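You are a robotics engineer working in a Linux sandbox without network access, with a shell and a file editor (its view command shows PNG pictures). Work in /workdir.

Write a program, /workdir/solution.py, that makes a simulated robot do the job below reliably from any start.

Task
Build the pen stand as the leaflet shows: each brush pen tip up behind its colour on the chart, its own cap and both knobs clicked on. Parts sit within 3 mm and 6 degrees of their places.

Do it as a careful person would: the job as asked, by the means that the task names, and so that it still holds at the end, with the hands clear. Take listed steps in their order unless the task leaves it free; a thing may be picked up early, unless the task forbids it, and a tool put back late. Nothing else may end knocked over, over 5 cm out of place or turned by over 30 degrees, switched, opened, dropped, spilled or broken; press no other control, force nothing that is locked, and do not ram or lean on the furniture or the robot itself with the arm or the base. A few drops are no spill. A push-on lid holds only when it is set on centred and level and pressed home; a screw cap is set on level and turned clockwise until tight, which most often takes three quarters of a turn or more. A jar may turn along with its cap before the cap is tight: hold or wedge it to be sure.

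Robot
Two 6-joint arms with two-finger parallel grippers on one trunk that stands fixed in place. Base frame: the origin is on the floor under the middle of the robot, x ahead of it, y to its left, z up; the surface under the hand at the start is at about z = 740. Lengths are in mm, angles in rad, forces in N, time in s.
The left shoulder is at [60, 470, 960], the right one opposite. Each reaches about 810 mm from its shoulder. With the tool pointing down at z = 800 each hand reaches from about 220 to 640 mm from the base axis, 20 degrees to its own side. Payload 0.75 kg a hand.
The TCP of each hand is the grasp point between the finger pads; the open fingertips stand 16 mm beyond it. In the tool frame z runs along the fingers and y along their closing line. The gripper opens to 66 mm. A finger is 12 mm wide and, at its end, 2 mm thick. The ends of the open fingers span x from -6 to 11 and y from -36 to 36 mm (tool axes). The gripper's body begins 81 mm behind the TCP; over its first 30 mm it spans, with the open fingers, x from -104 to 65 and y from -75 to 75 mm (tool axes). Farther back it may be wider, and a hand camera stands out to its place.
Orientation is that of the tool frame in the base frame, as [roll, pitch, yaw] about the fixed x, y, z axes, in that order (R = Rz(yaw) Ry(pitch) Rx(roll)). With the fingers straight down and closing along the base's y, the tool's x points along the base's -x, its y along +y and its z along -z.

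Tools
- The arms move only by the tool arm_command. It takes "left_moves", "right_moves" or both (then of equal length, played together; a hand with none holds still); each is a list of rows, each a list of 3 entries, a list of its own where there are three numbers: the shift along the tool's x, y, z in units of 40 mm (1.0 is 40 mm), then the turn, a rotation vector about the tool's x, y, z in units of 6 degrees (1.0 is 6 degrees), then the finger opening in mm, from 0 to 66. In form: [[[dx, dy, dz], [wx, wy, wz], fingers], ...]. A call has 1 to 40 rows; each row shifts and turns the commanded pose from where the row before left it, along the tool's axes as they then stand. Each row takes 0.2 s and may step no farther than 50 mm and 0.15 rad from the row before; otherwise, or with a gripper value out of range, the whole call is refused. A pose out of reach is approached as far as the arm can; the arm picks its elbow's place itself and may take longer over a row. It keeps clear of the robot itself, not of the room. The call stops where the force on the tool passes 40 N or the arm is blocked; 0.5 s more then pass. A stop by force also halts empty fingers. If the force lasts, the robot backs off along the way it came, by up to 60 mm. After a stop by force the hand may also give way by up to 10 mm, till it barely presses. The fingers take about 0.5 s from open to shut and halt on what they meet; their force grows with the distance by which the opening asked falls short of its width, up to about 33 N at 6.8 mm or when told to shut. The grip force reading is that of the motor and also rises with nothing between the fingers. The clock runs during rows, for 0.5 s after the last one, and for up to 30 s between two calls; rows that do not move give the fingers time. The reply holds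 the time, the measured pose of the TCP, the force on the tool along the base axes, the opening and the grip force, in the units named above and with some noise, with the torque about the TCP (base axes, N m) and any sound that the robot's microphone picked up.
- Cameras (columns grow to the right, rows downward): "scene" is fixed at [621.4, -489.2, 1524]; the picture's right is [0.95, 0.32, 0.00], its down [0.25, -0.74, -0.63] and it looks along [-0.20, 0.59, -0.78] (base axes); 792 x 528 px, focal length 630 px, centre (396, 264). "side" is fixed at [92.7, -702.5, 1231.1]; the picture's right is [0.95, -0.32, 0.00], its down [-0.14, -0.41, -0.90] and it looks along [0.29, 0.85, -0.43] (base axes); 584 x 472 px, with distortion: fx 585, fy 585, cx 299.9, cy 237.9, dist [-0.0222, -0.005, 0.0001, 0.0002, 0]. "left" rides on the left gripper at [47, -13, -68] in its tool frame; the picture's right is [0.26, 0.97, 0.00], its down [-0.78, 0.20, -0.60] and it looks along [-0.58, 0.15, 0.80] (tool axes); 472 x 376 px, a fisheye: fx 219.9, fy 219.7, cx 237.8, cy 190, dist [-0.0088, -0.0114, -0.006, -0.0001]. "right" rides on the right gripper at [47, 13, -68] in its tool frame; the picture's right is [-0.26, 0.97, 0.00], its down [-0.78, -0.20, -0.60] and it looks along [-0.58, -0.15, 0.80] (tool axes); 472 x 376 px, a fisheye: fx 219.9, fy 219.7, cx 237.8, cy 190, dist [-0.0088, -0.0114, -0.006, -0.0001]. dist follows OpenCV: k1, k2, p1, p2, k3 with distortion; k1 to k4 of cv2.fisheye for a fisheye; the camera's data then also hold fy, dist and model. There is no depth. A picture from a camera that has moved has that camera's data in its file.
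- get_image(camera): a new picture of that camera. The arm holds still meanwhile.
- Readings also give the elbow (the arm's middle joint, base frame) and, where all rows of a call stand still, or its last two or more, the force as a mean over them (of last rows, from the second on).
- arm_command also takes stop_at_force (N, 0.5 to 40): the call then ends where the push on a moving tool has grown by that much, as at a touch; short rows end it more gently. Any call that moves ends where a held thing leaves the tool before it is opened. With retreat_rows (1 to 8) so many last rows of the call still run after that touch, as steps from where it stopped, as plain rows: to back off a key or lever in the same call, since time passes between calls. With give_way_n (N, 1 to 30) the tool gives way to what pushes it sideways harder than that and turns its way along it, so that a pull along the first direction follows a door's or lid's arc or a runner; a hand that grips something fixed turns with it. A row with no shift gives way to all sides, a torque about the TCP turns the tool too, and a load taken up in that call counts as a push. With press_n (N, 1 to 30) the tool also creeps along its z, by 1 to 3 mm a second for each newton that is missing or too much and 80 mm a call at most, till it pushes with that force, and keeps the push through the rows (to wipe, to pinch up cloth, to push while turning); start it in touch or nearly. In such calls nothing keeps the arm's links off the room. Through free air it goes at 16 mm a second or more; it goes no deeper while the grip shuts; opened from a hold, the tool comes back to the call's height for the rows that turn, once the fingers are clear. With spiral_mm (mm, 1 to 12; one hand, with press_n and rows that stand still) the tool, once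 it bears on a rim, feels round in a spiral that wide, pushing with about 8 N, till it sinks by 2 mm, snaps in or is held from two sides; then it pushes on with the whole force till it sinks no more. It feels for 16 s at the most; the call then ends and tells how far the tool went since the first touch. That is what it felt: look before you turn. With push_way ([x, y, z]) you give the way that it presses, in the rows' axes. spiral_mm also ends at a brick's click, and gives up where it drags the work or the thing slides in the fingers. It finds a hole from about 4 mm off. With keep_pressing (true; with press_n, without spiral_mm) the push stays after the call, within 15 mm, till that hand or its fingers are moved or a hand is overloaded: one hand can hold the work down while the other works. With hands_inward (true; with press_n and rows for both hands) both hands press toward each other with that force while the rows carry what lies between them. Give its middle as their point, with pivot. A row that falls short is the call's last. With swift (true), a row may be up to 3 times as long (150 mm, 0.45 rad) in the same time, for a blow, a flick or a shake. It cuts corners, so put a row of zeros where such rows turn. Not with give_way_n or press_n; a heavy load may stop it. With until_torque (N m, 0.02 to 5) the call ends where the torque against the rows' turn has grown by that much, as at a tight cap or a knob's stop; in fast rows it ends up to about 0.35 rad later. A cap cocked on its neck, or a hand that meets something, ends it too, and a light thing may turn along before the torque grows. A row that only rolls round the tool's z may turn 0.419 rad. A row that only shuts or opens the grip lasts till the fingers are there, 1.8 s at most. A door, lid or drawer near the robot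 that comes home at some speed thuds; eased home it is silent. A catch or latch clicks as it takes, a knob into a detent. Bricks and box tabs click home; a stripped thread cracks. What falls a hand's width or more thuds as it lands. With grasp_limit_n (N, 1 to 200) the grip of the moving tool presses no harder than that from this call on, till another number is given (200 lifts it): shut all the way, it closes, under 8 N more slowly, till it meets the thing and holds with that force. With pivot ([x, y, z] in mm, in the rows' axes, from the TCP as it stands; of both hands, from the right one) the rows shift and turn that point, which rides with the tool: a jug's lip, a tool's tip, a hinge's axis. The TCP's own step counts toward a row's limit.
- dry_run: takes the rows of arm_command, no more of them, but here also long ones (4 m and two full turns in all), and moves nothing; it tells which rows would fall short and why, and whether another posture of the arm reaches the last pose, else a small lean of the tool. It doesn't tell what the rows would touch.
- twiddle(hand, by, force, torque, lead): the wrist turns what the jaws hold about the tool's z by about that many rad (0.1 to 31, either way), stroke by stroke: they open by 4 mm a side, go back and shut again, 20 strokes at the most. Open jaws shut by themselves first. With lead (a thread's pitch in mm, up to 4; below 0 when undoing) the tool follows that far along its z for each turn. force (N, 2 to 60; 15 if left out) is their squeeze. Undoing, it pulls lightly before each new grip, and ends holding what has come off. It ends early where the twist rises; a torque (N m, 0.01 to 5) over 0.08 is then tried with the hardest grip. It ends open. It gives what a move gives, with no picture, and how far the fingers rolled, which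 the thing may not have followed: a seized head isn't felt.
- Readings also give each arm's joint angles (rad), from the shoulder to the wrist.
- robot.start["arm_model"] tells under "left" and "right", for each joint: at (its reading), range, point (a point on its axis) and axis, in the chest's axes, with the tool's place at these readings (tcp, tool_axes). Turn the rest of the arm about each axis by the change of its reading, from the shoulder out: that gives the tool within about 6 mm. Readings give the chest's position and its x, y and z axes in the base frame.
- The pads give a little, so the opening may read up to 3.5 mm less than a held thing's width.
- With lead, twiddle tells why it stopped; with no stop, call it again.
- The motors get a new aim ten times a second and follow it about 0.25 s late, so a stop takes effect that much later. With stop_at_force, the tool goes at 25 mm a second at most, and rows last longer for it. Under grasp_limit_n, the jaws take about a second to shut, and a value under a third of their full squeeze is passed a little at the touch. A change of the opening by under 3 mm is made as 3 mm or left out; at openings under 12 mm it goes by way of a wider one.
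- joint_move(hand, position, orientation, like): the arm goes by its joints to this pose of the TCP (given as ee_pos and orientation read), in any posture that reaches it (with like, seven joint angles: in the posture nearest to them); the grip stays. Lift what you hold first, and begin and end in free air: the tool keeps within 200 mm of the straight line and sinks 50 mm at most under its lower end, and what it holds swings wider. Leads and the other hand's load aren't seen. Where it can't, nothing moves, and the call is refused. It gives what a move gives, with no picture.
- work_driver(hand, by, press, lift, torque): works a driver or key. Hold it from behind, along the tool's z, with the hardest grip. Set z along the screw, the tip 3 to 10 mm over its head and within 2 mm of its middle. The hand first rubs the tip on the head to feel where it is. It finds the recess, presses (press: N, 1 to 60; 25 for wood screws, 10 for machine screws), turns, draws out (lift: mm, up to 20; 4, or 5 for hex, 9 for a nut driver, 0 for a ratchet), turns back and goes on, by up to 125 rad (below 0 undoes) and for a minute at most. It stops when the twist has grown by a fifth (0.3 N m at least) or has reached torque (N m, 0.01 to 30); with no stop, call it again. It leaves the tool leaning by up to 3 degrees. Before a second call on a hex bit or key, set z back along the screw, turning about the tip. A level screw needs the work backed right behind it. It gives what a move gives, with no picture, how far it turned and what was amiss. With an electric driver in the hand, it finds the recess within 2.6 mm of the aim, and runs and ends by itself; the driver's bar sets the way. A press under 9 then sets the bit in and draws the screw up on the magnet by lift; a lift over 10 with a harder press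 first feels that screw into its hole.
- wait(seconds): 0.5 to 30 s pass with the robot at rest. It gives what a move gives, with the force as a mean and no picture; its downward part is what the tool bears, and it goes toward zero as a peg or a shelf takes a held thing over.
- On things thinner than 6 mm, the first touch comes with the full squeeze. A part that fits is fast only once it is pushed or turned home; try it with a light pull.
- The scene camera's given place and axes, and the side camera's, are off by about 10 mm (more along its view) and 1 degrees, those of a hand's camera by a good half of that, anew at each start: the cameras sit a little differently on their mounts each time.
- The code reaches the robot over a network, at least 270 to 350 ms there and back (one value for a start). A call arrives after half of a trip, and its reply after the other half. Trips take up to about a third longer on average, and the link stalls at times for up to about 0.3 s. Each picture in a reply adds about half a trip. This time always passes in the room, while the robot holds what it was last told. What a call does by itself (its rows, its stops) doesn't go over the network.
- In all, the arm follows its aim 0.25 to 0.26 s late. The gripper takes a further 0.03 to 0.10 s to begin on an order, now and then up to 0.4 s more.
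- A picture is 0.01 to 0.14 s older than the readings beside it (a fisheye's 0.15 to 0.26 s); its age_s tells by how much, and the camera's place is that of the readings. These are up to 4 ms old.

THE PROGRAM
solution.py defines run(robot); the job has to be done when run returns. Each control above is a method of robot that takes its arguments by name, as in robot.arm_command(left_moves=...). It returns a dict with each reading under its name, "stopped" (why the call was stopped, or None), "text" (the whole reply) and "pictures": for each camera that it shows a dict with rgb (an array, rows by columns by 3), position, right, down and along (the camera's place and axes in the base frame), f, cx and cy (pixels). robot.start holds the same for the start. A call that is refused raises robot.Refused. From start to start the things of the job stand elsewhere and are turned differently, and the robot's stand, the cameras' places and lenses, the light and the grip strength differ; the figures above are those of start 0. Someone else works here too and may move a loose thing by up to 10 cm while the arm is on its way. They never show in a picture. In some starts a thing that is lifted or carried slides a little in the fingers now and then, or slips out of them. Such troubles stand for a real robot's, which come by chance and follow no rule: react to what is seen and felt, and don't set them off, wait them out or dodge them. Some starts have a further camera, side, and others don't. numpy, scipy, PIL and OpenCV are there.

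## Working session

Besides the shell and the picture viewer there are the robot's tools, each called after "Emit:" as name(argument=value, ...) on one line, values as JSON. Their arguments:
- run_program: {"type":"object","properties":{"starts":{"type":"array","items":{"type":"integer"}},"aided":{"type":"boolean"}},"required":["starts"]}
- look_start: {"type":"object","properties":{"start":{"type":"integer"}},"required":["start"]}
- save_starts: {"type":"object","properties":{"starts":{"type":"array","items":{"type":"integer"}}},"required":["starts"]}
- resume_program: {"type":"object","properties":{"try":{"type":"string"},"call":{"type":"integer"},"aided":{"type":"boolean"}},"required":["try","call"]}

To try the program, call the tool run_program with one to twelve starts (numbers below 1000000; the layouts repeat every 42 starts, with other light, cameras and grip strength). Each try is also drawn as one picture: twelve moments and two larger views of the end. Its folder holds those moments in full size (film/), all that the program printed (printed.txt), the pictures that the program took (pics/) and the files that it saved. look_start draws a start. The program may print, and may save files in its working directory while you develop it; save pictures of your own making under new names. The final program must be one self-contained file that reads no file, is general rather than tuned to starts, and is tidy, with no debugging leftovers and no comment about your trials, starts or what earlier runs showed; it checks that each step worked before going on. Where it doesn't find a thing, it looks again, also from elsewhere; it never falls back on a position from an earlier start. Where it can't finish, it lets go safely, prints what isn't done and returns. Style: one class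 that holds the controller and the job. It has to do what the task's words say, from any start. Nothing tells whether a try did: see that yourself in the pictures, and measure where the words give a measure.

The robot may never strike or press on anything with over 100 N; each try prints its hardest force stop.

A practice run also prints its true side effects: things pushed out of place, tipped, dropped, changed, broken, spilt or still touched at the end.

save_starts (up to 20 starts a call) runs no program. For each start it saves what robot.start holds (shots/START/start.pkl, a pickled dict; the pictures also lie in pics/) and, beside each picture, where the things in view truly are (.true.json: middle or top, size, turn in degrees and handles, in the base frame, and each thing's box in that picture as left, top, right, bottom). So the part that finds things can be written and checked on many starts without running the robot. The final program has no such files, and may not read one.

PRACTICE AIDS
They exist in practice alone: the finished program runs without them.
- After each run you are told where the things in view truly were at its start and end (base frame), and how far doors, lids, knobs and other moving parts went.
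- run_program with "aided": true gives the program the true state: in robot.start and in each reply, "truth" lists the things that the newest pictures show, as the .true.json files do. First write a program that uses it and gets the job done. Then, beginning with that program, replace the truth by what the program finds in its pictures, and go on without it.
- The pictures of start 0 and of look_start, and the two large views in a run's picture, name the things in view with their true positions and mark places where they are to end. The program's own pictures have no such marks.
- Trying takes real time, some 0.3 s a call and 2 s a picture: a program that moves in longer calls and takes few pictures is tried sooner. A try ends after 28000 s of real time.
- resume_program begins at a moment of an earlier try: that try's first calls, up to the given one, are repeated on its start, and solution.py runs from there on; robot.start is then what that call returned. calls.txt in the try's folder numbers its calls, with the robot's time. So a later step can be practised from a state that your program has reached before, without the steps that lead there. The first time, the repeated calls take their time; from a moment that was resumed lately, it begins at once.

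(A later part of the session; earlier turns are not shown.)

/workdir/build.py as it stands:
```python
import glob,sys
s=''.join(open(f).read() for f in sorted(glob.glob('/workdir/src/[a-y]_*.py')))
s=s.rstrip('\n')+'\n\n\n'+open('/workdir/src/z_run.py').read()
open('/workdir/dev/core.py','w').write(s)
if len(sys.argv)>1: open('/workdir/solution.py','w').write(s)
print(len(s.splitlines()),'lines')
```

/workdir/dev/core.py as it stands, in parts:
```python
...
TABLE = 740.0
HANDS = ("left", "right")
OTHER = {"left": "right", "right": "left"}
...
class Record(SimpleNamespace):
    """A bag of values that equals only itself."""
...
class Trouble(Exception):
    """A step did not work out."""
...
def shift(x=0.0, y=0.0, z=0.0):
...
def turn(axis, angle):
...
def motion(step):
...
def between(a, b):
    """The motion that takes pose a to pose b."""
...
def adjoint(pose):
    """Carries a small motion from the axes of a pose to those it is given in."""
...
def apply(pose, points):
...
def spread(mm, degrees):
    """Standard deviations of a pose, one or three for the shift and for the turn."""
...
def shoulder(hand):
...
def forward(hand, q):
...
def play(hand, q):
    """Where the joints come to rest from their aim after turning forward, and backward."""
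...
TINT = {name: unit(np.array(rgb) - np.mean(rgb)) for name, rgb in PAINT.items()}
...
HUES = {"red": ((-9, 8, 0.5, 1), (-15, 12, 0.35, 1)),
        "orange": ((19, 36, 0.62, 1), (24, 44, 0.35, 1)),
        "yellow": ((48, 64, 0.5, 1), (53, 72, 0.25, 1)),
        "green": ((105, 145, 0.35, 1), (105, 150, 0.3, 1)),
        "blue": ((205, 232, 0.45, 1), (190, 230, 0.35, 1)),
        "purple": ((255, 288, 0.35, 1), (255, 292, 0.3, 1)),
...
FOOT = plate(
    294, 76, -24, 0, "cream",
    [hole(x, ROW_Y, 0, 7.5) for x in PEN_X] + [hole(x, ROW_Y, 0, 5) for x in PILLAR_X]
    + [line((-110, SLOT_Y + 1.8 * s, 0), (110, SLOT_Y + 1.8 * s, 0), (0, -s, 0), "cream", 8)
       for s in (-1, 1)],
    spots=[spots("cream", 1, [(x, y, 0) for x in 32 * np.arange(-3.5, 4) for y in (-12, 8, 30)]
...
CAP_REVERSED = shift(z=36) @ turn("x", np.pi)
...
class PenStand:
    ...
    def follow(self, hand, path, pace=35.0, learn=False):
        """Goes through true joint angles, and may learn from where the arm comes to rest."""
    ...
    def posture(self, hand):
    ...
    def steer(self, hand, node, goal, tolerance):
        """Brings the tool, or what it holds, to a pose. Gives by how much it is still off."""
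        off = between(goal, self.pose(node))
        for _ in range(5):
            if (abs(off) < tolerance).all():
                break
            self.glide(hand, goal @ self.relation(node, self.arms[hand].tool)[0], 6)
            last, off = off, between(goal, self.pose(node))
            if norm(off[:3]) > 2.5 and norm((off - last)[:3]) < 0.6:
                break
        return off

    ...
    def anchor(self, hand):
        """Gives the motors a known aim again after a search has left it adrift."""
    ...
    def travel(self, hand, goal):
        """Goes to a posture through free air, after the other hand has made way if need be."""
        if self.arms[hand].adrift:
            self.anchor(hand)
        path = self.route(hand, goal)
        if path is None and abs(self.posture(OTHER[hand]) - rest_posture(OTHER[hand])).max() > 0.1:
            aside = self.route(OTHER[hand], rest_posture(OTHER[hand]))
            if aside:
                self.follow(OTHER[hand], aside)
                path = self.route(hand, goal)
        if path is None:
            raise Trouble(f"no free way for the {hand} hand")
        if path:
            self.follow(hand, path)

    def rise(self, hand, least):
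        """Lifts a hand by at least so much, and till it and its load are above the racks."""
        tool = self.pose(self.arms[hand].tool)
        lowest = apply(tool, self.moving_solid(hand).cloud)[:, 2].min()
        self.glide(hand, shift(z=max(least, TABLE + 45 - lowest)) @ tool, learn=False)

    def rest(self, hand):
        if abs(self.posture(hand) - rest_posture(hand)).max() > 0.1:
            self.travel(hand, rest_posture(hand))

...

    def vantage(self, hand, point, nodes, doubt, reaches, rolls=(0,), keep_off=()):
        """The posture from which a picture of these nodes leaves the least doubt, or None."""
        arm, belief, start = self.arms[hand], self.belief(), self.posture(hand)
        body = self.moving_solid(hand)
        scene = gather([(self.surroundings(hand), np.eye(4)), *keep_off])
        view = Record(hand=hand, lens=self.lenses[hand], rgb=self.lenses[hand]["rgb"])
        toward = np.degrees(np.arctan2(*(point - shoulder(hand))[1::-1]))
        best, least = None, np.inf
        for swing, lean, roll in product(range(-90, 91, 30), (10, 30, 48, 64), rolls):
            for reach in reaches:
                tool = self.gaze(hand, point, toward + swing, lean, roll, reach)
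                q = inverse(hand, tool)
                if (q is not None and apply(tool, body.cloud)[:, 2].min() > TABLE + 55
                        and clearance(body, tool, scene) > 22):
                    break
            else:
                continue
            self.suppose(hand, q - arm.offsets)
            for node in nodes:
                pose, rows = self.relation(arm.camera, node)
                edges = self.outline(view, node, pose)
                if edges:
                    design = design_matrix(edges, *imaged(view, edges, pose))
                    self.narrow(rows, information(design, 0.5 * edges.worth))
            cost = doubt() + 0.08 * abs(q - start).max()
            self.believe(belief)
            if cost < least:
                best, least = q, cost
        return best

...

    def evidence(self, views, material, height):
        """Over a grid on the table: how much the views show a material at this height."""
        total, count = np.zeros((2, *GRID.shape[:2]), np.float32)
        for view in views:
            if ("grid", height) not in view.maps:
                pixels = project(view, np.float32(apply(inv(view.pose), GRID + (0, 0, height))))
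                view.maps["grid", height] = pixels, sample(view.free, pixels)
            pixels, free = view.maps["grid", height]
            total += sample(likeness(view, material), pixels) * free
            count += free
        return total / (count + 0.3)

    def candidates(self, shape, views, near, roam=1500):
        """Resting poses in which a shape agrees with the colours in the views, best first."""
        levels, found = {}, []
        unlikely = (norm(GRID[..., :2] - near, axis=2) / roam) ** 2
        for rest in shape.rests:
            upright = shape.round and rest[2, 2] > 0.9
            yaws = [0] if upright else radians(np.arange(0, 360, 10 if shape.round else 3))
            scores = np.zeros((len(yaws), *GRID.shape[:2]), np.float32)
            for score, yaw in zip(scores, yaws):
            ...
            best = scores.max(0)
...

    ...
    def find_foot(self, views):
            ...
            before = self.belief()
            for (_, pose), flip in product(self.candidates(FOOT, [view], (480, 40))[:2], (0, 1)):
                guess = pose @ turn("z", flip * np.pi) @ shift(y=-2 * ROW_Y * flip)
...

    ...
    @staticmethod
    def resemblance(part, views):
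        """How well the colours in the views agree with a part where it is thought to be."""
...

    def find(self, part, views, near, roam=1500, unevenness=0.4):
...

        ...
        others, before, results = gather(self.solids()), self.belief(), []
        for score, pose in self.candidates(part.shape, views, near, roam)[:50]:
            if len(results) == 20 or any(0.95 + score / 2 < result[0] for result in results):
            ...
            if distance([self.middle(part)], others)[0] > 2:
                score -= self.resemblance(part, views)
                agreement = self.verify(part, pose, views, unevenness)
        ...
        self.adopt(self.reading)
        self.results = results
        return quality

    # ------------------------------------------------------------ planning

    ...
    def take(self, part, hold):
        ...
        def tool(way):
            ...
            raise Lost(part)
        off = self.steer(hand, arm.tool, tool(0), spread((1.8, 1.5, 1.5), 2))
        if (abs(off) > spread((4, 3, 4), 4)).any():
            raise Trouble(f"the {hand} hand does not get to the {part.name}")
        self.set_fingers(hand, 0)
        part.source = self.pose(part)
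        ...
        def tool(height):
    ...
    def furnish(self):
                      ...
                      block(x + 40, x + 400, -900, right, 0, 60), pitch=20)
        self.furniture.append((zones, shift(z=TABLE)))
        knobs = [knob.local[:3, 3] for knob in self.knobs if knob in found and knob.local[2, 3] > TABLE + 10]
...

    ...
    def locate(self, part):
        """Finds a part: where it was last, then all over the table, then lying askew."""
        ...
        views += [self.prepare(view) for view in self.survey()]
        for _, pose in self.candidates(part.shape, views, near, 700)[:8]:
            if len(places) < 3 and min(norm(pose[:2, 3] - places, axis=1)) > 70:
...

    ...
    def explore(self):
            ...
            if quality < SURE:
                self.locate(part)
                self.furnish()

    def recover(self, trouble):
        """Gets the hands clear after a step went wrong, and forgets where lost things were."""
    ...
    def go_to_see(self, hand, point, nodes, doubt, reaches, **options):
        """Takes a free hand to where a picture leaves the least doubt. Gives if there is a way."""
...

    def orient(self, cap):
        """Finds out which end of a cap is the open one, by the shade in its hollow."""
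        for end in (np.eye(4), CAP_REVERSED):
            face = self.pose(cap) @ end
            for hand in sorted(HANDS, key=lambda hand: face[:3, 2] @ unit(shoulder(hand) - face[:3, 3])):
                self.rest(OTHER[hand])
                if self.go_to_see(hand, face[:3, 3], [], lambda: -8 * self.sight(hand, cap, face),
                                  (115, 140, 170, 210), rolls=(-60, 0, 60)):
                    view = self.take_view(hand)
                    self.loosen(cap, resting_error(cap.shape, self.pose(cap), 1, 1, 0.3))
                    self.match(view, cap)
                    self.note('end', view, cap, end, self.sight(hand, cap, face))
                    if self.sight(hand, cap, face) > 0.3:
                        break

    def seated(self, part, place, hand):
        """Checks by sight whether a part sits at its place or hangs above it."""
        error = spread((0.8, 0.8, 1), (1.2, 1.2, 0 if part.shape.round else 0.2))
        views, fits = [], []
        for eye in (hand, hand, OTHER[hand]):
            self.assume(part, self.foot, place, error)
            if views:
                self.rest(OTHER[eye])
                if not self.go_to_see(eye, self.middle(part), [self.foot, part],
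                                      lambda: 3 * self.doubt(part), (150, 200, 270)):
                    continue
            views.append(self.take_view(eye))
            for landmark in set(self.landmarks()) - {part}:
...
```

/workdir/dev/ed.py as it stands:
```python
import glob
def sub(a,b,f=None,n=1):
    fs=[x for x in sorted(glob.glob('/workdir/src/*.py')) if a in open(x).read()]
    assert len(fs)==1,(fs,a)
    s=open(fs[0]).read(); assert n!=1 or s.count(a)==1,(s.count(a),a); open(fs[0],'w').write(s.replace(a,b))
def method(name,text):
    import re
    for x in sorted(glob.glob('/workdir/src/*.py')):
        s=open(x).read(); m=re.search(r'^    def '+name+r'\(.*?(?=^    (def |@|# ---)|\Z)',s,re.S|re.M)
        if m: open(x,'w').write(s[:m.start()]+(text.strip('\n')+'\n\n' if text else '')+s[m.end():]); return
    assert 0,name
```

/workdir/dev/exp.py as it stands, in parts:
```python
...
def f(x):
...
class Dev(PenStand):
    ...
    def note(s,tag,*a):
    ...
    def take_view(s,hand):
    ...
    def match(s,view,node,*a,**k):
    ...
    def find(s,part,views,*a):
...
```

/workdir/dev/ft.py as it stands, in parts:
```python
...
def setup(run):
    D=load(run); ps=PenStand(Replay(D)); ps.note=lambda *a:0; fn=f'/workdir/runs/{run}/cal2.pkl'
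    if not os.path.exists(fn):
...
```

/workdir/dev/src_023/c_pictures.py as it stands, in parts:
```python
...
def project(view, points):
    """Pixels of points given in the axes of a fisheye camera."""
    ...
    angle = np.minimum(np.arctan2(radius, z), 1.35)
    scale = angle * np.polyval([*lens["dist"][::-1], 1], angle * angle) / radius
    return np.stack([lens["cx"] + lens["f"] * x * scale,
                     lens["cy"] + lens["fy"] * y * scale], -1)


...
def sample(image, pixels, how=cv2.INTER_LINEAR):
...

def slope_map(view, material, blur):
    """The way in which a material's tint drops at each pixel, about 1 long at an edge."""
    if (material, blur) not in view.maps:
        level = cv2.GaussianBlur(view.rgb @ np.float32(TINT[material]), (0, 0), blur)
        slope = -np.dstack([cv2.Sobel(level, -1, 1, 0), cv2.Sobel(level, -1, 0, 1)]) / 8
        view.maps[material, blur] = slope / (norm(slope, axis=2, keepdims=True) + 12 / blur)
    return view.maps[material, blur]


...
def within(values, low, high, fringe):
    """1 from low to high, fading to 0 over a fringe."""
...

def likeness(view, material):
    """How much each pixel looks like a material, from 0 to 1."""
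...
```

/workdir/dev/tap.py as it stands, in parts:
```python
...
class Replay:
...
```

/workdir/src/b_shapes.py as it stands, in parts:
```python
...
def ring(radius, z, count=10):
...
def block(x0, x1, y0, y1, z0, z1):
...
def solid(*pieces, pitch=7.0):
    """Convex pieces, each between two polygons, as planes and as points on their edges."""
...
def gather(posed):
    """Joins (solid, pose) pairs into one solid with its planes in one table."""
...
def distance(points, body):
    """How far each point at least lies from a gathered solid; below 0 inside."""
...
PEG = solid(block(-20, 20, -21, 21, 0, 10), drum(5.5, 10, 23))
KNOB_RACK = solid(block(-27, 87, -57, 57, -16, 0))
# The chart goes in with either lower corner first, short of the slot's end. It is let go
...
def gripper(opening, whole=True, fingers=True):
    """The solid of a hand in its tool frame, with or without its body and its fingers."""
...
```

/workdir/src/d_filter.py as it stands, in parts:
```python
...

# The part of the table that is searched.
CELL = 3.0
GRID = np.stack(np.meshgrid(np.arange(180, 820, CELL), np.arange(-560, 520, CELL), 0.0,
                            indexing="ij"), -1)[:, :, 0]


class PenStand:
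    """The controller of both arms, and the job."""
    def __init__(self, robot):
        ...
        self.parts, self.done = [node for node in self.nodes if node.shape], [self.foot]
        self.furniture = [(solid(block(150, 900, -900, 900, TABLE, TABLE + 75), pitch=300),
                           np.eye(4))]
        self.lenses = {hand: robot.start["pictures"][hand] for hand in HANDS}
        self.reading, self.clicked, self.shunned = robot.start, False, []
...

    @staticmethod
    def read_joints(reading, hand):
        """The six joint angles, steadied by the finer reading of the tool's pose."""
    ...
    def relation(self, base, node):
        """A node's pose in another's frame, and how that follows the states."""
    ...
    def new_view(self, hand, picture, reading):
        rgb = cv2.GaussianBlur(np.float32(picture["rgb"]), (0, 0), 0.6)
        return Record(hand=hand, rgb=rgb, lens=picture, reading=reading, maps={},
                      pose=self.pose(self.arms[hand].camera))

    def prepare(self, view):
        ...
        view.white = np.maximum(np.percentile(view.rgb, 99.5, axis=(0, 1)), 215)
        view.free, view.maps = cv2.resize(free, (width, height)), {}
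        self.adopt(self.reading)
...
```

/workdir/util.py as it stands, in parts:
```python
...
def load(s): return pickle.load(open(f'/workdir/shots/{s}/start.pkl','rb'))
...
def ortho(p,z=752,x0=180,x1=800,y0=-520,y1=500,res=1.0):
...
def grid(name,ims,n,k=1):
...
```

View /workdir/v/a.png

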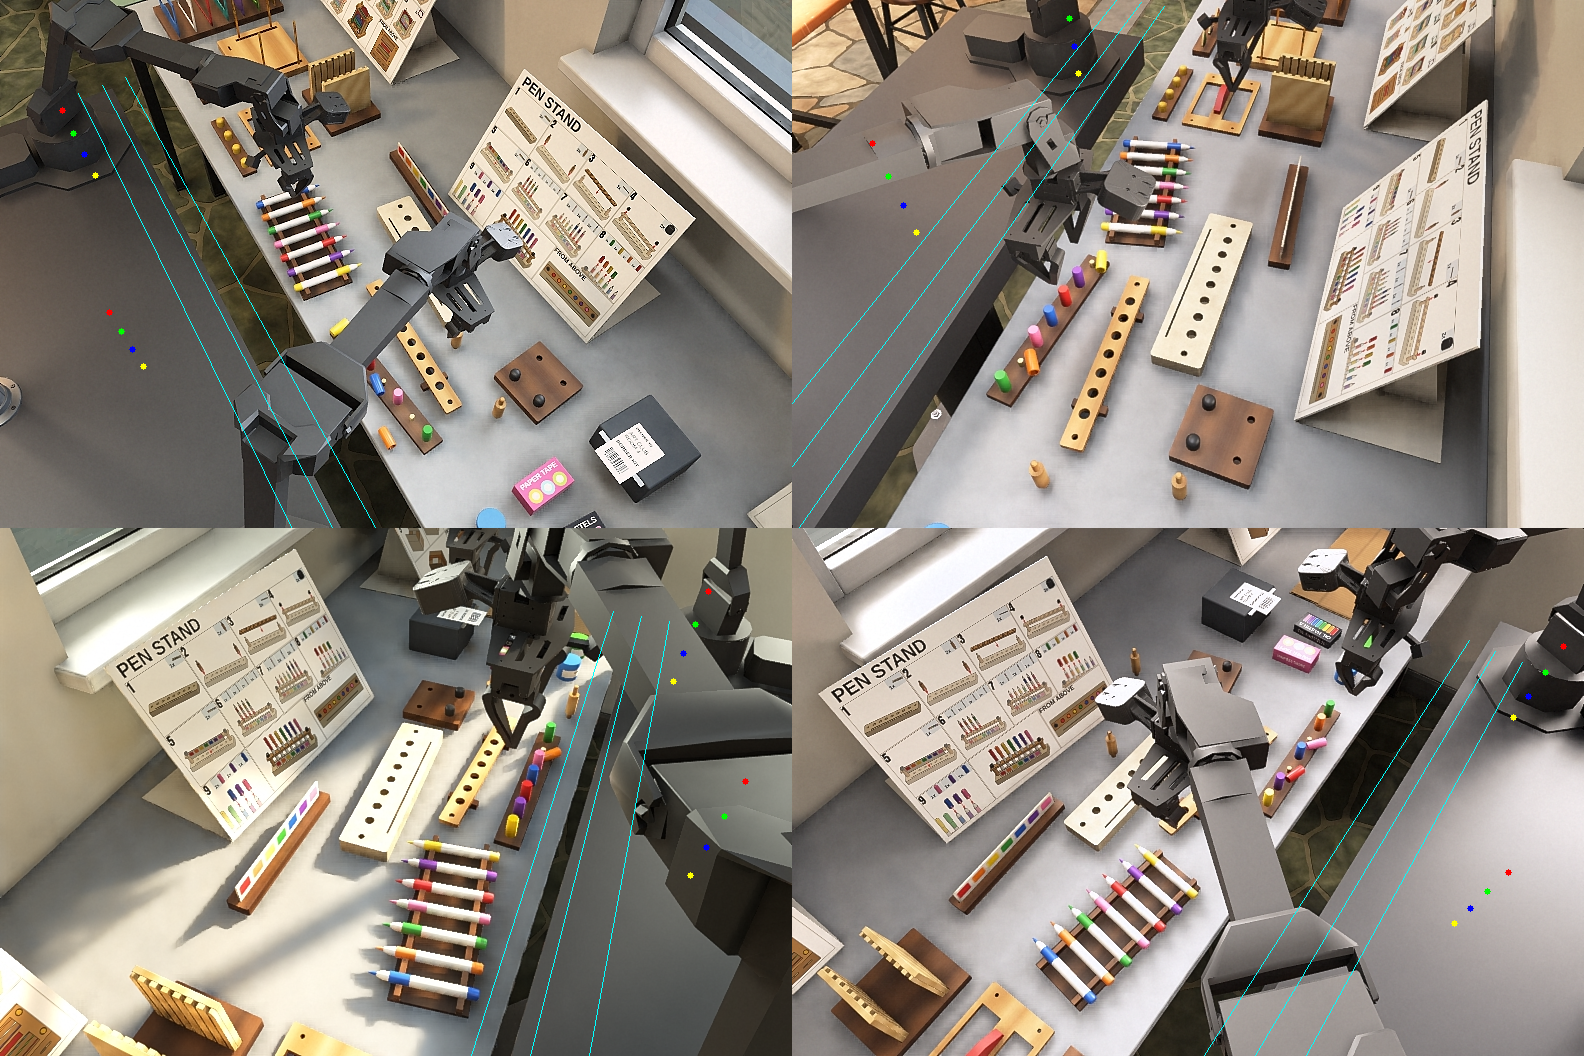

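```bash
cd /workdir; cat > /tmp/m.py <<'EOF'
import sys; sys.path[:0]=['/workdir']
import util,numpy as np,cv2
for s,px in ((35,[(128,148),(240,362)]),(0,[(351,38),(218,283),(20,520)]),(4,[(600,300),(545,512)]),(15,[(711,95),(513,392)])):
    p=util.load(s)['pictures']['scene']
    for u,v in px:
        d=np.array(p['along'])+np.array(p['right'])*(u-p['cx'])/p['f']+np.array(p['down'])*(v-p['cy'])/p['f']
        print(s,[(z,*np.round((p['position']+d*(z-p['position'][2])/d[2])[:2]).tolist()) for z in (790,830,870)])
ims=[]
for s in (35,0,4,15):
    p=util.load(s)['pictures']['scene']; im=util.ortho(p,830,0,330,-650,650,1.5)
    for x in (150,175,200): im[int((330-x)/1.5),::6]=(0,255,255)
    ims.append(im)
util.grid('a',ims,2)
EOF
python3 /tmp/m.py
```

```text
35 [(790, 143.0, 499.0), (830, 141.0, 456.0), (870, 139.0, 412.0)]
35 [(790, 146.0, -82.0), (830, 144.0, -105.0), (870, 142.0, -127.0)]
0 [(790, 142.0, 618.0), (830, 168.0, 557.0), (870, 194.0, 497.0)]
0 [(790, 195.0, -48.0), (830, 218.0, -72.0), (870, 242.0, -96.0)]
0 [(790, 149.0, -418.0), (830, 175.0, -422.0), (870, 200.0, -426.0)]
4 [(790, 129.0, -30.0), (830, 132.0, 9.0), (870, 135.0, 48.0)]
4 [(790, 134.0, 303.0), (830, 137.0, 322.0), (870, 140.0, 340.0)]
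15 [(790, 167.0, -717.0), (830, 166.0, -659.0), (870, 165.0, -601.0)]
15 [(790, 190.0, 132.0), (830, 188.0, 149.0), (870, 186.0, 167.0)]
```

View /workdir/v/a.png

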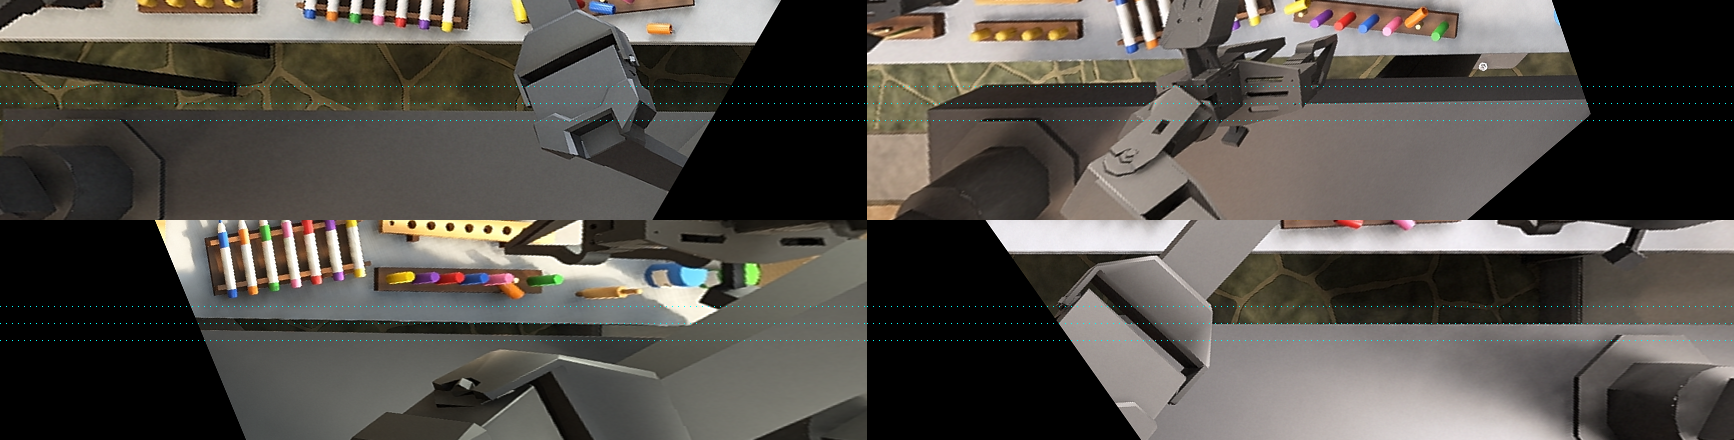

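```bash
cd /workdir; cat > /tmp/m.py <<'EOF'
import sys; sys.path[:0]=['/workdir/dev']
from at import *
import re
ST=gather([(solid(block(-300,165,-700,700,600,830),pitch=10),np.eye(4))]); body=gather([(gripper(30),np.eye(4))])
def scan(run,show):
    D=load(run); ps=PenStand(Replay(D)); cmd={h:forward(h,ps.arms[h].aim) for h in HANDS}; out=[]
    for i,(n,k,r) in enumerate(D['log'],1):
        for h in HANDS:
            if h+'_moves' in k or k.get('hand')==h:
                q=ps.read_joints(r,h); T=forward(h,q)
                for row in k.get(h+'_moves',[]): cmd[h]=cmd[h]@motion(np.r_[np.array(row[0])*40,radians(np.array(row[1])*6)])
                if n=='joint_move' or r['stopped'] or 'press_n' in k: cmd[h]=T
                want=forward(h,q-play(h,q).mean(0)); e=between(want,cmd[h]); cl=apply(T,body.cloud); d=distance(cl,ST)
                if i in show or (not show and d.min()<45): out.append(f"{i}{h[0]} lag {norm(e[:3]):.0f}mm {np.degrees(norm(e[3:])):.1f}d plate {d.min():.0f} at {body.cloud[d.argmin()].round()} {f(cl[d.argmin()][[0,2]])}")
    print(run,*out[:14],sep='\n  ')
scan('024_start15',[75,76,80,82,84,86,87,90,91,93,99,101,107]); scan('024_start35',[83,85,87,89,91,94,99,101,104,106,108,112])
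for r in ('022_start27','022_start14'): scan(r,[])
EOF
python3 /tmp/m.py
```

```text
024_start15
  76r lag 9mm 1.0d plate 114 at [ 32.  75. -79.] [278.6 876.0]
  80r lag 13mm 1.4d plate 112 at [ 32.  75. -79.] [277.3 886.9]
  82r lag 5mm 0.4d plate 17 at [  35.  -38. -168.] [181.7 844.9]
  84r lag 6mm 0.5d plate 9 at [  35.  -38. -177.] [173.8 836.1]
  86r lag 12mm 1.0d plate 7 at [  35.  -38. -187.] [168.6 837.3]
  87r lag 19mm 2.2d plate 7 at [  35.  -38. -187.] [168.8 837.3]
  90r lag 6mm 0.3d plate 20 at [  35.  -38. -129.] [183.6 850.4]
  91r lag 28mm 3.0d plate 1 at [ 63. -28. -88.] [166.2 829.7]
  93r lag 6mm 0.8d plate 164 at [ 10. -21.   6.] [329.0 988.5]
  99r lag 25mm 12.5d plate 7 at [-110.  -28. -121.] [170.3 837.5]
  101r lag 23mm 11.8d plate 7 at [-110.  -28. -140.] [172.5 822.9]
  107r lag 57mm 16.5d plate 21 at [-110.  -28. -140.] [185.7 806.4]
024_start35
  83r lag 5mm 1.1d plate 82 at [  32.   75. -102.] [247.2 906.6]
  85r lag 8mm 0.9d plate 8 at [  35.  -38. -168.] [172.9 836.8]
  87r lag 10mm 1.0d plate -1 at [  35.  -38. -187.] [158.6 828.9]
  89r lag 13mm 0.9d plate -3 at [  35.  -38. -187.] [158.7 827.4]
  91r lag 13mm 0.4d plate -4 at [  35.  -38. -187.] [158.5 825.9]
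  94r lag 12mm 1.8d plate 10 at [  32.  -75. -110.] [175.2 836.4]
  99r lag 11mm 0.9d plate 35 at [ 32.  75. -79.] [199.8 864.8]
  101r lag 10mm 0.7d plate 115 at [  63.  -28. -105.] [280.3 923.3]
  104l lag 21mm 1.9d plate 6 at [-110.  -28. -102.] [170.5 832.9]
  106l lag 40mm 3.6d plate 9 at [-110.  -28. -111.] [174.1 835.7]
  108l lag 61mm 5.6d plate 11 at [-110.  -28. -121.] [171.3 840.9]
  112l lag 70mm 5.9d plate 11 at [-110.  -28. -121.] [171.0 841.2]
022_start27
  484l lag 11mm 1.4d plate 40 at [ 20. -40. -38.] [204.2 870.1]
  486l lag 9mm 1.2d plate 33 at [ 28. -49. -62.] [197.9 861.0]
  488l lag 8mm 1.3d plate 21 at [ 32. -66. -79.] [181.5 851.0]
  489l lag 11mm 1.6d plate 24 at [ 32. -66. -79.] [181.3 854.2]
  490l lag 8mm 1.2d plate 23 at [ 32. -66. -79.] [180.5 853.3]
  491l lag 7mm 1.0d plate 24 at [ 32. -56. -79.] [188.7 853.4]
  492l lag 12mm 1.6d plate 36 at [ 25. -46. -54.] [200.7 866.4]
  515l lag 8mm 1.0d plate 22 at [ 63. -28. -79.] [187.4 848.4]
  518r lag 3mm 0.4d plate 43 at [10. 21.  6.] [208.1 865.4]
  522r lag 6mm 0.8d plate 45 at [10. 21.  6.] [209.5 868.8]
  525l lag 5mm 0.9d plate 20 at [ 63. -28. -79.] [185.1 849.7]
  527l lag 7mm 1.0d plate 12 at [ 32. -75. -79.] [169.1 842.0]
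  529l lag 17mm 1.5d plate 8 at [ 32. -75. -79.] [172.9 833.3]
  530l lag 23mm 2.2d plate 8 at [ 32. -75. -79.] [172.8 832.5]
022_start14
  201r lag 15mm 1.8d plate 21 at [ 28.  49. -62.] [183.1 850.7]
  203r lag 10mm 1.3d plate 20 at [ 28.  49. -62.] [184.6 835.8]
  205r lag 10mm 1.3d plate 15 at [ 32.  56. -79.] [176.9 844.7]
  206r lag 13mm 1.7d plate 12 at [ 32.  56. -79.] [176.7 842.0]
  207r lag 14mm 1.9d plate 12 at [ 32.  66. -79.] [168.1 841.7]
  208r lag 14mm 2.0d plate 12 at [ 32.  66. -79.] [168.2 841.7]
  209r lag 14mm 2.0d plate 12 at [ 32.  66. -79.] [168.2 841.7]
  210r lag 8mm 0.9d plate 31 at [ 20.  40. -38.] [196.3 857.4]
  212l lag 4mm 0.9d plate 31 at [ 23. -43. -46.] [195.5 858.8]
  214l lag 9mm 1.1d plate 25 at [ 28. -49. -62.] [190.3 842.3]
  216l lag 11mm 1.3d plate 10 at [ 12. -75. -79.] [171.8 839.7]
  217l lag 12mm 1.3d plate 10 at [ 32. -66. -79.] [173.0 839.7]
  218l lag 12mm 1.2d plate 10 at [ 32. -66. -79.] [172.9 839.5]
  219l lag 10mm 1.2d plate 29 at [ 25. -46. -54.] [193.9 857.9]
```

```bash
cd /workdir; cat > /tmp/e.py <<'EOF'
import sys; sys.path[:0]=['/workdir/dev']
from ed import *
sub('''def slope_map(view, material, blur):
    """The way in which a material's tint drops at each pixel, about 1 long at an edge."""
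    if (material, blur) not in view.maps:
        level = cv2.GaussianBlur(view.rgb @ np.float32(TINT[material]), (0, 0), blur)
        slope = -np.dstack([cv2.Sobel(level, -1, 1, 0), cv2.Sobel(level, -1, 0, 1)]) / 8
        view.maps[material, blur] = slope / (norm(slope, axis=2, keepdims=True) + 12 / blur)
    return view.maps[material, blur]
''','''@lru_cache(maxsize=18)
def slope_map(view, material, blur):
    """The way in which a material's tint drops at each pixel, about 1 long at an edge."""
    level = cv2.GaussianBlur(view.rgb @ np.float32(TINT[material]), (0, 0), blur)
    slope = -np.dstack([cv2.Sobel(level, -1, 1, 0), cv2.Sobel(level, -1, 0, 1)]) / 8
    return slope / (norm(slope, axis=2, keepdims=True) + 12 / blur)
''')
s=open('/workdir/src/c_pictures.py').read(); a=s.index('def likeness(')
s=s[:a]+'''@lru_cache(maxsize=130)
def likeness(view, material):
    """How much each pixel looks like a material, from 0 to 255."""
    red, green, blue = rgb = np.moveaxis(view.rgb / view.cast, 2, 0)
    value = rgb.max(0)
    saturation = (value - rgb.min(0)) / (value + 15)
    if material == "cream":
        like = np.minimum((red + green) / 2 / np.percentile(value, 95), 1)
    elif material == "black":
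        like = within(value / view.brightness, 0, 0.55, 0.25) * within(saturation, 0, 0.15, 0.1)
    else:
        hue = np.degrees(np.arctan2(0.866 * (green - blue), red - (green + blue) / 2))
        plain, burnt = (within((hue - low + 90) % 360 - 90, 0, high - low, 7)
                        * within(saturation, palest, fullest, 0.1)
                        for low, high, palest, fullest in HUES[material])
        pale = within((view.rgb / view.white).max(2), 0.95, 9, 0.25)
        like = np.maximum(0.8 * pale * burnt, plain)
    return np.uint8(255 * like)


def evidence(views, material, points):
    """How much the views show a material at each of a table of points, from 0 to 1."""
    total, count = np.zeros((2, *points.shape[:2]), np.float32)
    for view in views:
        back = np.float32(inv(view.pose))
        pixels = project(view, apply(back, np.float32(points)))
        free = sample(view.free, pixels)
        total += sample(likeness(view, material), pixels) * free
        count += free
    return total / (255 * (count + 0.3))


def resemblance(shape, pose, views):
    """How well the colours in the views agree with a shape at a pose."""
    return sum(weight * evidence(views, material, apply(pose, points)[None]).mean()
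               for material, weight, points in shape.spots)


# The part of the table that is searched.
CELL = 3.0
GRID = np.stack(np.meshgrid(np.arange(180, 820, CELL), np.arange(-560, 520, CELL), TABLE,
                            indexing="ij"), -1)[:, :, 0]


def candidates(shape, views, near, roam):
    """Resting poses in which a shape agrees with the colours in the views, best first."""
    levels, found = {}, []
    unlikely = (norm(GRID[..., :2] - near, axis=2) / roam) ** 2
    rows, columns = unlikely.shape
    for rest in shape.rests:
        upright = shape.round and rest[2, 2] > 0.9
        best, yaws = np.zeros((2, rows, columns), np.float32)
        for yaw in radians(np.arange(0, 1 if upright else 360, 10 if shape.round else 3)):
            score = np.zeros_like(best)
            for material, weight, points in shape.spots:
                for x, y, z in apply(turn("z", yaw) @ rest, points):
                    height = 6 * max(round(z / 6), 0)
                    if (material, height) not in levels:
                        level = evidence(views, material, GRID + (0, 0, height))
                        levels[material, height] = np.pad(level, 60)
                    i, j = 60 + round(x / CELL), 60 + round(y / CELL)
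                    level = levels[material, height][i:i + rows, j:j + columns]
                    score += weight / len(points) * level
            yaws[score > best], best = yaw, np.maximum(score, best)
        peaks = np.argwhere((best == cv2.dilate(best, np.ones((7, 7)))) & (best > 0.08))
        best = best + 0.1 * (rest is shape.rests[0]) - unlikely
        found += [(best[i, j], shift(*GRID[i, j]) @ turn("z", yaws[i, j]) @ rest)
                  for i, j in peaks]
    return sorted(found, key=lambda pair: -pair[0])


'''
open('/workdir/src/c_pictures.py','w').write(s)
sub('''
# The part of the table that is searched.
CELL = 3.0
GRID = np.stack(np.meshgrid(np.arange(180, 820, CELL), np.arange(-560, 520, CELL), 0.0,
                            indexing="ij"), -1)[:, :, 0]
''','')
method('evidence',''); method('candidates','')
sub('''    @staticmethod
    def resemblance(part, views):''','''    def resemblance(part, views):'''); method('resemblance','')
sub('self.resemblance(part, views)','resemblance(part.shape, part.local, views)',n=2)
sub('self.candidates(FOOT, [view], (480, 40))','candidates(FOOT, [view], (480, 40), 1500)')
sub('self.candidates(part.shape, views, near, roam)','candidates(part.shape, views, near, roam)')
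sub('self.candidates(part.shape, views, near, 700)','candidates(part.shape, views, near, 700)')
sub('''reading=reading, maps={},
                      pose=self.pose(self.arms[hand].camera))''','''reading=reading)''')
sub('view.free, view.maps = cv2.resize(free, (width, height)), {}','view.free = cv2.resize(free, (width, height))')
sub('''    scale = angle * np.polyval([*lens["dist"][::-1], 1], angle * angle) / radius
''','''    scale, square = 0.0, angle * angle
    for k in (*lens["dist"][::-1], 1):
        scale = scale * square + float(k)
    scale *= angle / radius
''')
sub('''KNOB_RACK = ''','''STAND = solid(block(-300, 182, -700, 700, 600, 843), block(-60, 140, 390, 550, 843, 1010),
              block(-60, 140, -550, -390, 843, 1010), pitch=25)
KNOB_RACK = ''')
sub('''        self.furniture = [(solid(block(150, 900, -900, 900, TABLE, TABLE + 75), pitch=300),
                           np.eye(4))]
''','''        unexplored = solid(block(150, 900, -900, 900, 0, 75), pitch=300)
        self.furniture = [(STAND, np.eye(4)), (unexplored, shift(z=TABLE))]
''')
sub('''        self.furniture.append((zones, shift(z=TABLE)))''','''        self.furniture += [(STAND, np.eye(4)), (zones, shift(z=TABLE))]''')
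EOF
python3 /tmp/e.py; python3 build.py; cat > /tmp/m.py <<'EOF'
import sys; sys.path[:0]=['/workdir/dev']
from ft import *
import resource
rss=lambda:resource.getrusage(0).ru_maxrss//1024
print(rss()); ps,views,tr=setup('023_start15'); print(rss()); t=time.time()
import cProfile,pstats; P=cProfile.Profile(); P.enable()
print([round(float(ps.find(p,views,ps.foot.local[:2,3])),2) for p in [ps.deck,ps.chart,*ps.pens,*ps.pillars,*ps.knobs,*ps.caps]])
P.disable(); print(rss(),time.time()-t); pstats.Stats(P).sort_stats('tottime').print_stats(6)
EOF
python3 /tmp/m.py | grep -v '^$' | cut -c1-150
cat > dev/ends.py <<'EOF'
import sys,glob; sys.path[:0]=['/workdir/dev']
from tap import *
ims=[]
for run in sorted(glob.glob('/workdir/runs/'+sys.argv[1]+'*/log.pkl')):
    run=run.split('/')[-2]
    for n,name,lens,rel,end,sight,share,T,tr in load(run)['ends']:
        if sight<.15: continue
        v=Record(lens=lens); g=np.stack(np.meshgrid(*[np.linspace(-13,13,120)]*2,0.),-1)[:,:,0]
        face=rel@end; eye=inv(face)[:3,3]; a=np.arctan2(eye[1],eye[0])+np.pi/2
        im=sample(lens['rgb'],project(v,apply(face@turn('z',a),g)),cv2.INTER_CUBIC)
        cv2.putText(im,f'{run[9:]} {n} {sight:.2f}',(2,12),0,.4,(0,255,255),1); ims.append(im)
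util.grid('a',ims,10)
EOF
python3 dev/ends.py 024
```

```text
1972 lines
84
170
[1.17, 1.4, 1.09, 1.08, 1.17, 1.23, 1.27, 1.24, 0.99, 1.28, 1.26, 1.42, 1.4, 1.04, 1.14, 1.19, 1.29, 1.25, 1.17, 1.0]
231 24.662299156188965
         8232626 function calls (8228348 primitive calls) in 24.657 seconds
   Ordered by: internal time
   List reduced from 277 to 6 due to restriction <6>
   ncalls  tottime  percall  cumtime  percall filename:lineno(function)
   103057    5.688    0.000    5.688    0.000 {method 'reduce' of 'numpy.ufunc' objects}
    40053    2.280    0.000    2.280    0.000 {remap}
    27452    2.099    0.000    2.659    0.000 /workdir/dev/core.py:526(project)
    61614    1.521    0.000    1.530    0.000 /workdir/dev/core.py:83(apply)
       20    1.160    0.058    8.052    0.403 /workdir/dev/core.py:714(candidates)
      452    0.947    0.002    7.976    0.018 /workdir/dev/core.py:594(rough_fit)
```

View /workdir/v/a.png

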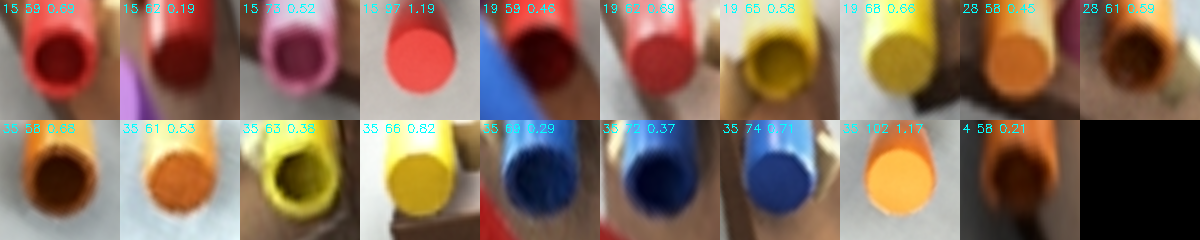

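```bash
cd /workdir; cat > /tmp/m.py <<'EOF'
import sys,glob; sys.path[:0]=['/workdir/dev']
from tap import *
for run in sorted(glob.glob('/workdir/runs/024*/log.pkl')):
    run=run.split('/')[-2]
    for n,name,lens,rel,end,sight,share,T,tr in load(run)['ends']:
        if sight<.03: continue
        v=Record(lens=lens); rgb=cv2.GaussianBlur(np.float32(lens['rgb']),(0,0),.6); face=rel@end
        L=lambda r:sample(rgb,project(v,apply(face,ring(r,0,24)))[None])[0].max(1)+10
        core=np.mean([L(1.5),L(3.2)]); 
        print(run[9:],n,name[:4],f'{sight:.2f}','core',round(core),*[f'{np.log(np.percentile(L(r),p)/core):5.2f}' for r,p in((6.3,50),(7,30),(7,50))])
EOF
python3 /tmp/m.py
```

```text
15 59 red  0.69 core 104  0.54  0.58  0.60
15 62 red  0.19 core 97  0.14  0.03  0.23
15 65 red  0.12 core 104  0.28  0.16  0.41
15 68 pink 0.10 core 181  0.03 -0.09  0.03
15 71 pink 0.09 core 195 -0.00 -0.04 -0.00
15 73 pink 0.52 core 110  0.37  0.40  0.44
15 97 red  1.19 core 248 -0.04 -0.12 -0.07
19 59 red  0.46 core 61  0.35  0.36  0.61
19 62 red  0.69 core 163  0.01 -0.13  0.06
19 65 yell 0.58 core 115  0.33  0.26  0.37
19 68 yell 0.66 core 172  0.02 -0.05  0.09
28 58 oran 0.45 core 199 -0.06 -0.17 -0.14
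28 61 oran 0.59 core 62  0.56  0.56  0.70
35 58 oran 0.68 core 61  0.73  0.72  0.90
35 61 oran 0.53 core 205 -0.02 -0.07 -0.00
35 63 yell 0.38 core 97  0.61  0.59  0.64
35 66 yell 0.82 core 205 -0.02 -0.11  0.05
35 69 blue 0.29 core 68  0.28  0.20  0.35
35 72 blue 0.37 core 48  0.58  0.48  0.59
35 74 blue 0.71 core 122  0.03 -0.18  0.09
35 102 oran 1.17 core 265 -0.01 -0.06 -0.04
4 58 oran 0.21 core 65  0.34  0.35  0.47
4 61 oran 0.04 core 96  0.24  0.04  0.29
4 64 oran 0.03 core 179  0.09 -0.22  0.10
4 67 oran 0.07 core 121  0.03 -0.12 -0.03
```

```bash
cd /workdir; cat > /tmp/e.py <<'EOF'
import sys; sys.path[:0]=['/workdir/dev']
from ed import *
method('orient','''
    def orient(self, cap):
        """Finds out which end of a cap is the open one, by the shade in its hollow."""
        free = [hand for hand in HANDS if not self.arms[hand].holds]
        for sign, end in ((1, np.eye(4)), (-1, CAP_REVERSED)):
            face = self.pose(cap) @ end
            for hand in sorted(free, key=lambda hand: face[:3, 2] @ (shoulder(hand) - face[:3, 3])):
                if abs(cap.odds) >= 1:
                    break
                if OTHER[hand] in free:
                    self.rest(OTHER[hand])
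                if self.go_to_see(hand, face[:3, 3], [], lambda: 1 - 12 * self.sight(hand, cap, face),
                                  (115, 140, 170, 210), rolls=(-60, 0, 60), limit=0):
                    view = self.take_view(hand)
                    share = self.match(view, cap, 0.7) or 0
                    self.note('end', view, cap, end, self.sight(hand, cap, face))
                    if share >= 0.7:
                        seen = self.relation(self.arms[hand].camera, cap)[0] @ end
                        weight = 20 * min(self.sight(hand, cap, face), 0.5)
                        cap.odds += sign * weight * (hollowness(view, seen) - 0.15)
        self.note('odds', cap.odds)
        if cap.odds < 0:
            carry = adjoint(inv(CAP_REVERSED))
            self.cov[cap.at] = carry @ self.cov[cap.at]
            self.cov[:, cap.at] = self.cov[:, cap.at] @ carry.T
            cap.local, cap.odds = cap.local @ CAP_REVERSED, -cap.odds
''')
sub('''# The part of the table that is searched.''','''def hollowness(view, face):
    """The logarithm of how much brighter the rim of a cap's end shows than its middle."""
    middle, rim = (sample(view.rgb, project(view, apply(face, ring(radius, 0, 24)))[None]).max(2)
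                   for radius in (2.5, 6.3))
    return np.log((np.median(rim) + 10) / (middle.mean() + 10))


# The part of the table that is searched.''')
sub('rolls=(0,), keep_off=()):','rolls=(0,), keep_off=(),\n                limit=np.inf):')
sub('''        best, least = None, np.inf
        for swing''','''        best, least = None, limit
        for swing''')
sub('''        self.results = results
''','''        self.results = results
        # The odds that a cap's open end is where it is thought to be: sure on a peg.
        part.odds = float(quality > 0 and part.local[2, 2] > 0.9 and part.local[2, 3] > TABLE + 5)
''')
sub('''                self.locate(part)
            goal =''','''                self.locate(part)
            if part in self.caps and part.odds < 1:
                self.orient(part)
            goal =''')
# arrival checks
sub('''        if path:
            self.follow(hand, path)
''','''        if path:
            self.follow(hand, path)
        if self.strayed(hand, goal):
            self.anchor(hand)
            self.follow(hand, [goal], 12)
            if self.strayed(hand, goal):
                raise Trouble(f"the {hand} arm is held back")

    def strayed(self, hand, goal):
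        off = between(forward(hand, goal), forward(hand, self.posture(hand)))
        return norm(off[:3]) > 10 or norm(off[3:]) > radians(3)
''')
sub('''            if norm(off[:3]) > 2.5 and norm((off - last)[:3]) < 0.6:
''','''            if norm(off[:3]) > 2.5 and norm((off - last)[:3]) < max(0.6, norm(off[:3]) / 3):
''')
sub('''        off = self.steer(hand, arm.tool, tool(0), spread((1.8, 1.5, 1.5), 2))
        if (abs(off) > spread((4, 3, 4), 4)).any():
            raise Trouble(f"the {hand} hand does not get to the {part.name}")
''','''        for way, tolerance in ((22, spread((5, 3, 6), 3)), (0, spread((1.8, 1.5, 1.5), 2))):
            if (abs(self.steer(hand, arm.tool, tool(way), tolerance)) > 2.2 * tolerance).any():
                raise Trouble(f"the {hand} hand does not get to the {part.name}")
''')
EOF
python3 /tmp/e.py; python3 build.py; cat dev/plantest.py
```

```text
2004 lines
import sys; sys.path[:0]=['/workdir/dev']
from tap import *
class R: pass
def scene(s):
    r=R(); r.start=util.load(s); ps=PenStand(r); T=util.truth(s); rng=np.random.default_rng(s)
    def get(n): return [t for t in T if t['name']==n]
    def up(t,h): return shift(*t['centre'])@turn('z',radians(t['yaw']))@shift(z=h)
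    ps.foot.local=up(T[0],12); ps.deck.local=up(get('pen deck')[0],-4); ps.chart.local=up(get('colour chart')[0],-20)
    F=[(EASEL,shift(*ps.foot.local[:2,3],TABLE)),(DECK.rack,ps.deck.local),(CHART.rack,ps.chart.local)]
    for p,t in zip(ps.pillars,sorted(get('pillar'),key=lambda t:-t['centre'][1])): p.local=up(t,-35.75) if t['tilt']<45 else up(t,0)@LYING@shift(z=-35)
    for p,t in zip(ps.knobs,get('pillar knob')): p.local=up(t,-9); F.append((KNOB.rack,p.local))
    for p,c in zip(ps.pens,COLOURS):
        t=get(c+' brush pen')[0]; p.local=shift(*t['centre'][:2],758.5)@turn('z',radians(t['yaw']+90))@LYING@shift(z=-68.5); F.append((PEN[c].rack,p.local))
    t=get('red brush pen cap')[0]; c0=np.array(t['centre'][:2])
    for p,k in zip(ps.caps,(0,-3,2,-4,-1,1,-2)):
        site=shift(c0[0],c0[1]+40*k,TABLE); F.append((PEG,site)); p.local=site@shift(z=10)
        if rng.random()<.25: p.local=site@turn('z',rng.uniform(0,6.28))@shift(0,15,18.5)@LYING@shift(z=-18)
    ps.furniture=F; return ps
if __name__=='__main__':
  for s in map(int,sys.argv[1:]):
    ps=scene(s); f=ps.foot.local; t0=time.time(); out=[]
    xs=sorted(PILLAR_X,key=lambda x:-apply(f,(x,0,0))[1])
    jobs=[(p,f@shift(x,ROW_Y,-12)) for p,x in zip(ps.pillars,xs)]+[(ps.deck,f@shift(0,ROW_Y,40))]+[(p,f@shift(x,ROW_Y,48)) for p,x in zip(ps.knobs,xs)]
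    jobs+=[(ps.chart,f@shift(0,SLOT_Y,0)@turn('x',radians(4))@shift(z=-5))]+[(p,f@shift(x,ROW_Y,-12)) for p,x in zip(ps.pens,PEN_X)]+[(p,f@shift(x,ROW_Y,100)) for p,x in zip(ps.caps,PEN_X)]
    for p,g in jobs:
        try:
            L=ps.plan(p,ps.station(p.shape,p.local,12,tilts=(0,-4,4,-8,8,-13,13) if p is ps.chart else (0,)),ps.station(p.shape,g,p.shape.entry))
            d=''.join(l.take.hand[0].upper()+f"{np.degrees(np.arccos(-l.take.grip.pose[2,2])):.0f}" for l in L)+f":{sum(l.cost for l in L):.0f}"
            if not p.shape.round: d+=f"x{L[0].take.grip.pose[0,3]:.0f}t{np.degrees(norm(between(L[0].take.bent,L[0].take.grip.pose)[3:])):.0f}g{L[0].put.gape}"
        except Trouble: d='XXX'
        out.append(('|' if p in(ps.deck,ps.knobs[0],ps.chart,ps.pens[0],ps.caps[0]) else '')+('~' if p not in ps.pens and abs(p.local[2,2])<.5 else '')+d); p.local=g
    print(s,round(time.time()-t0),*out,flush=True)
```

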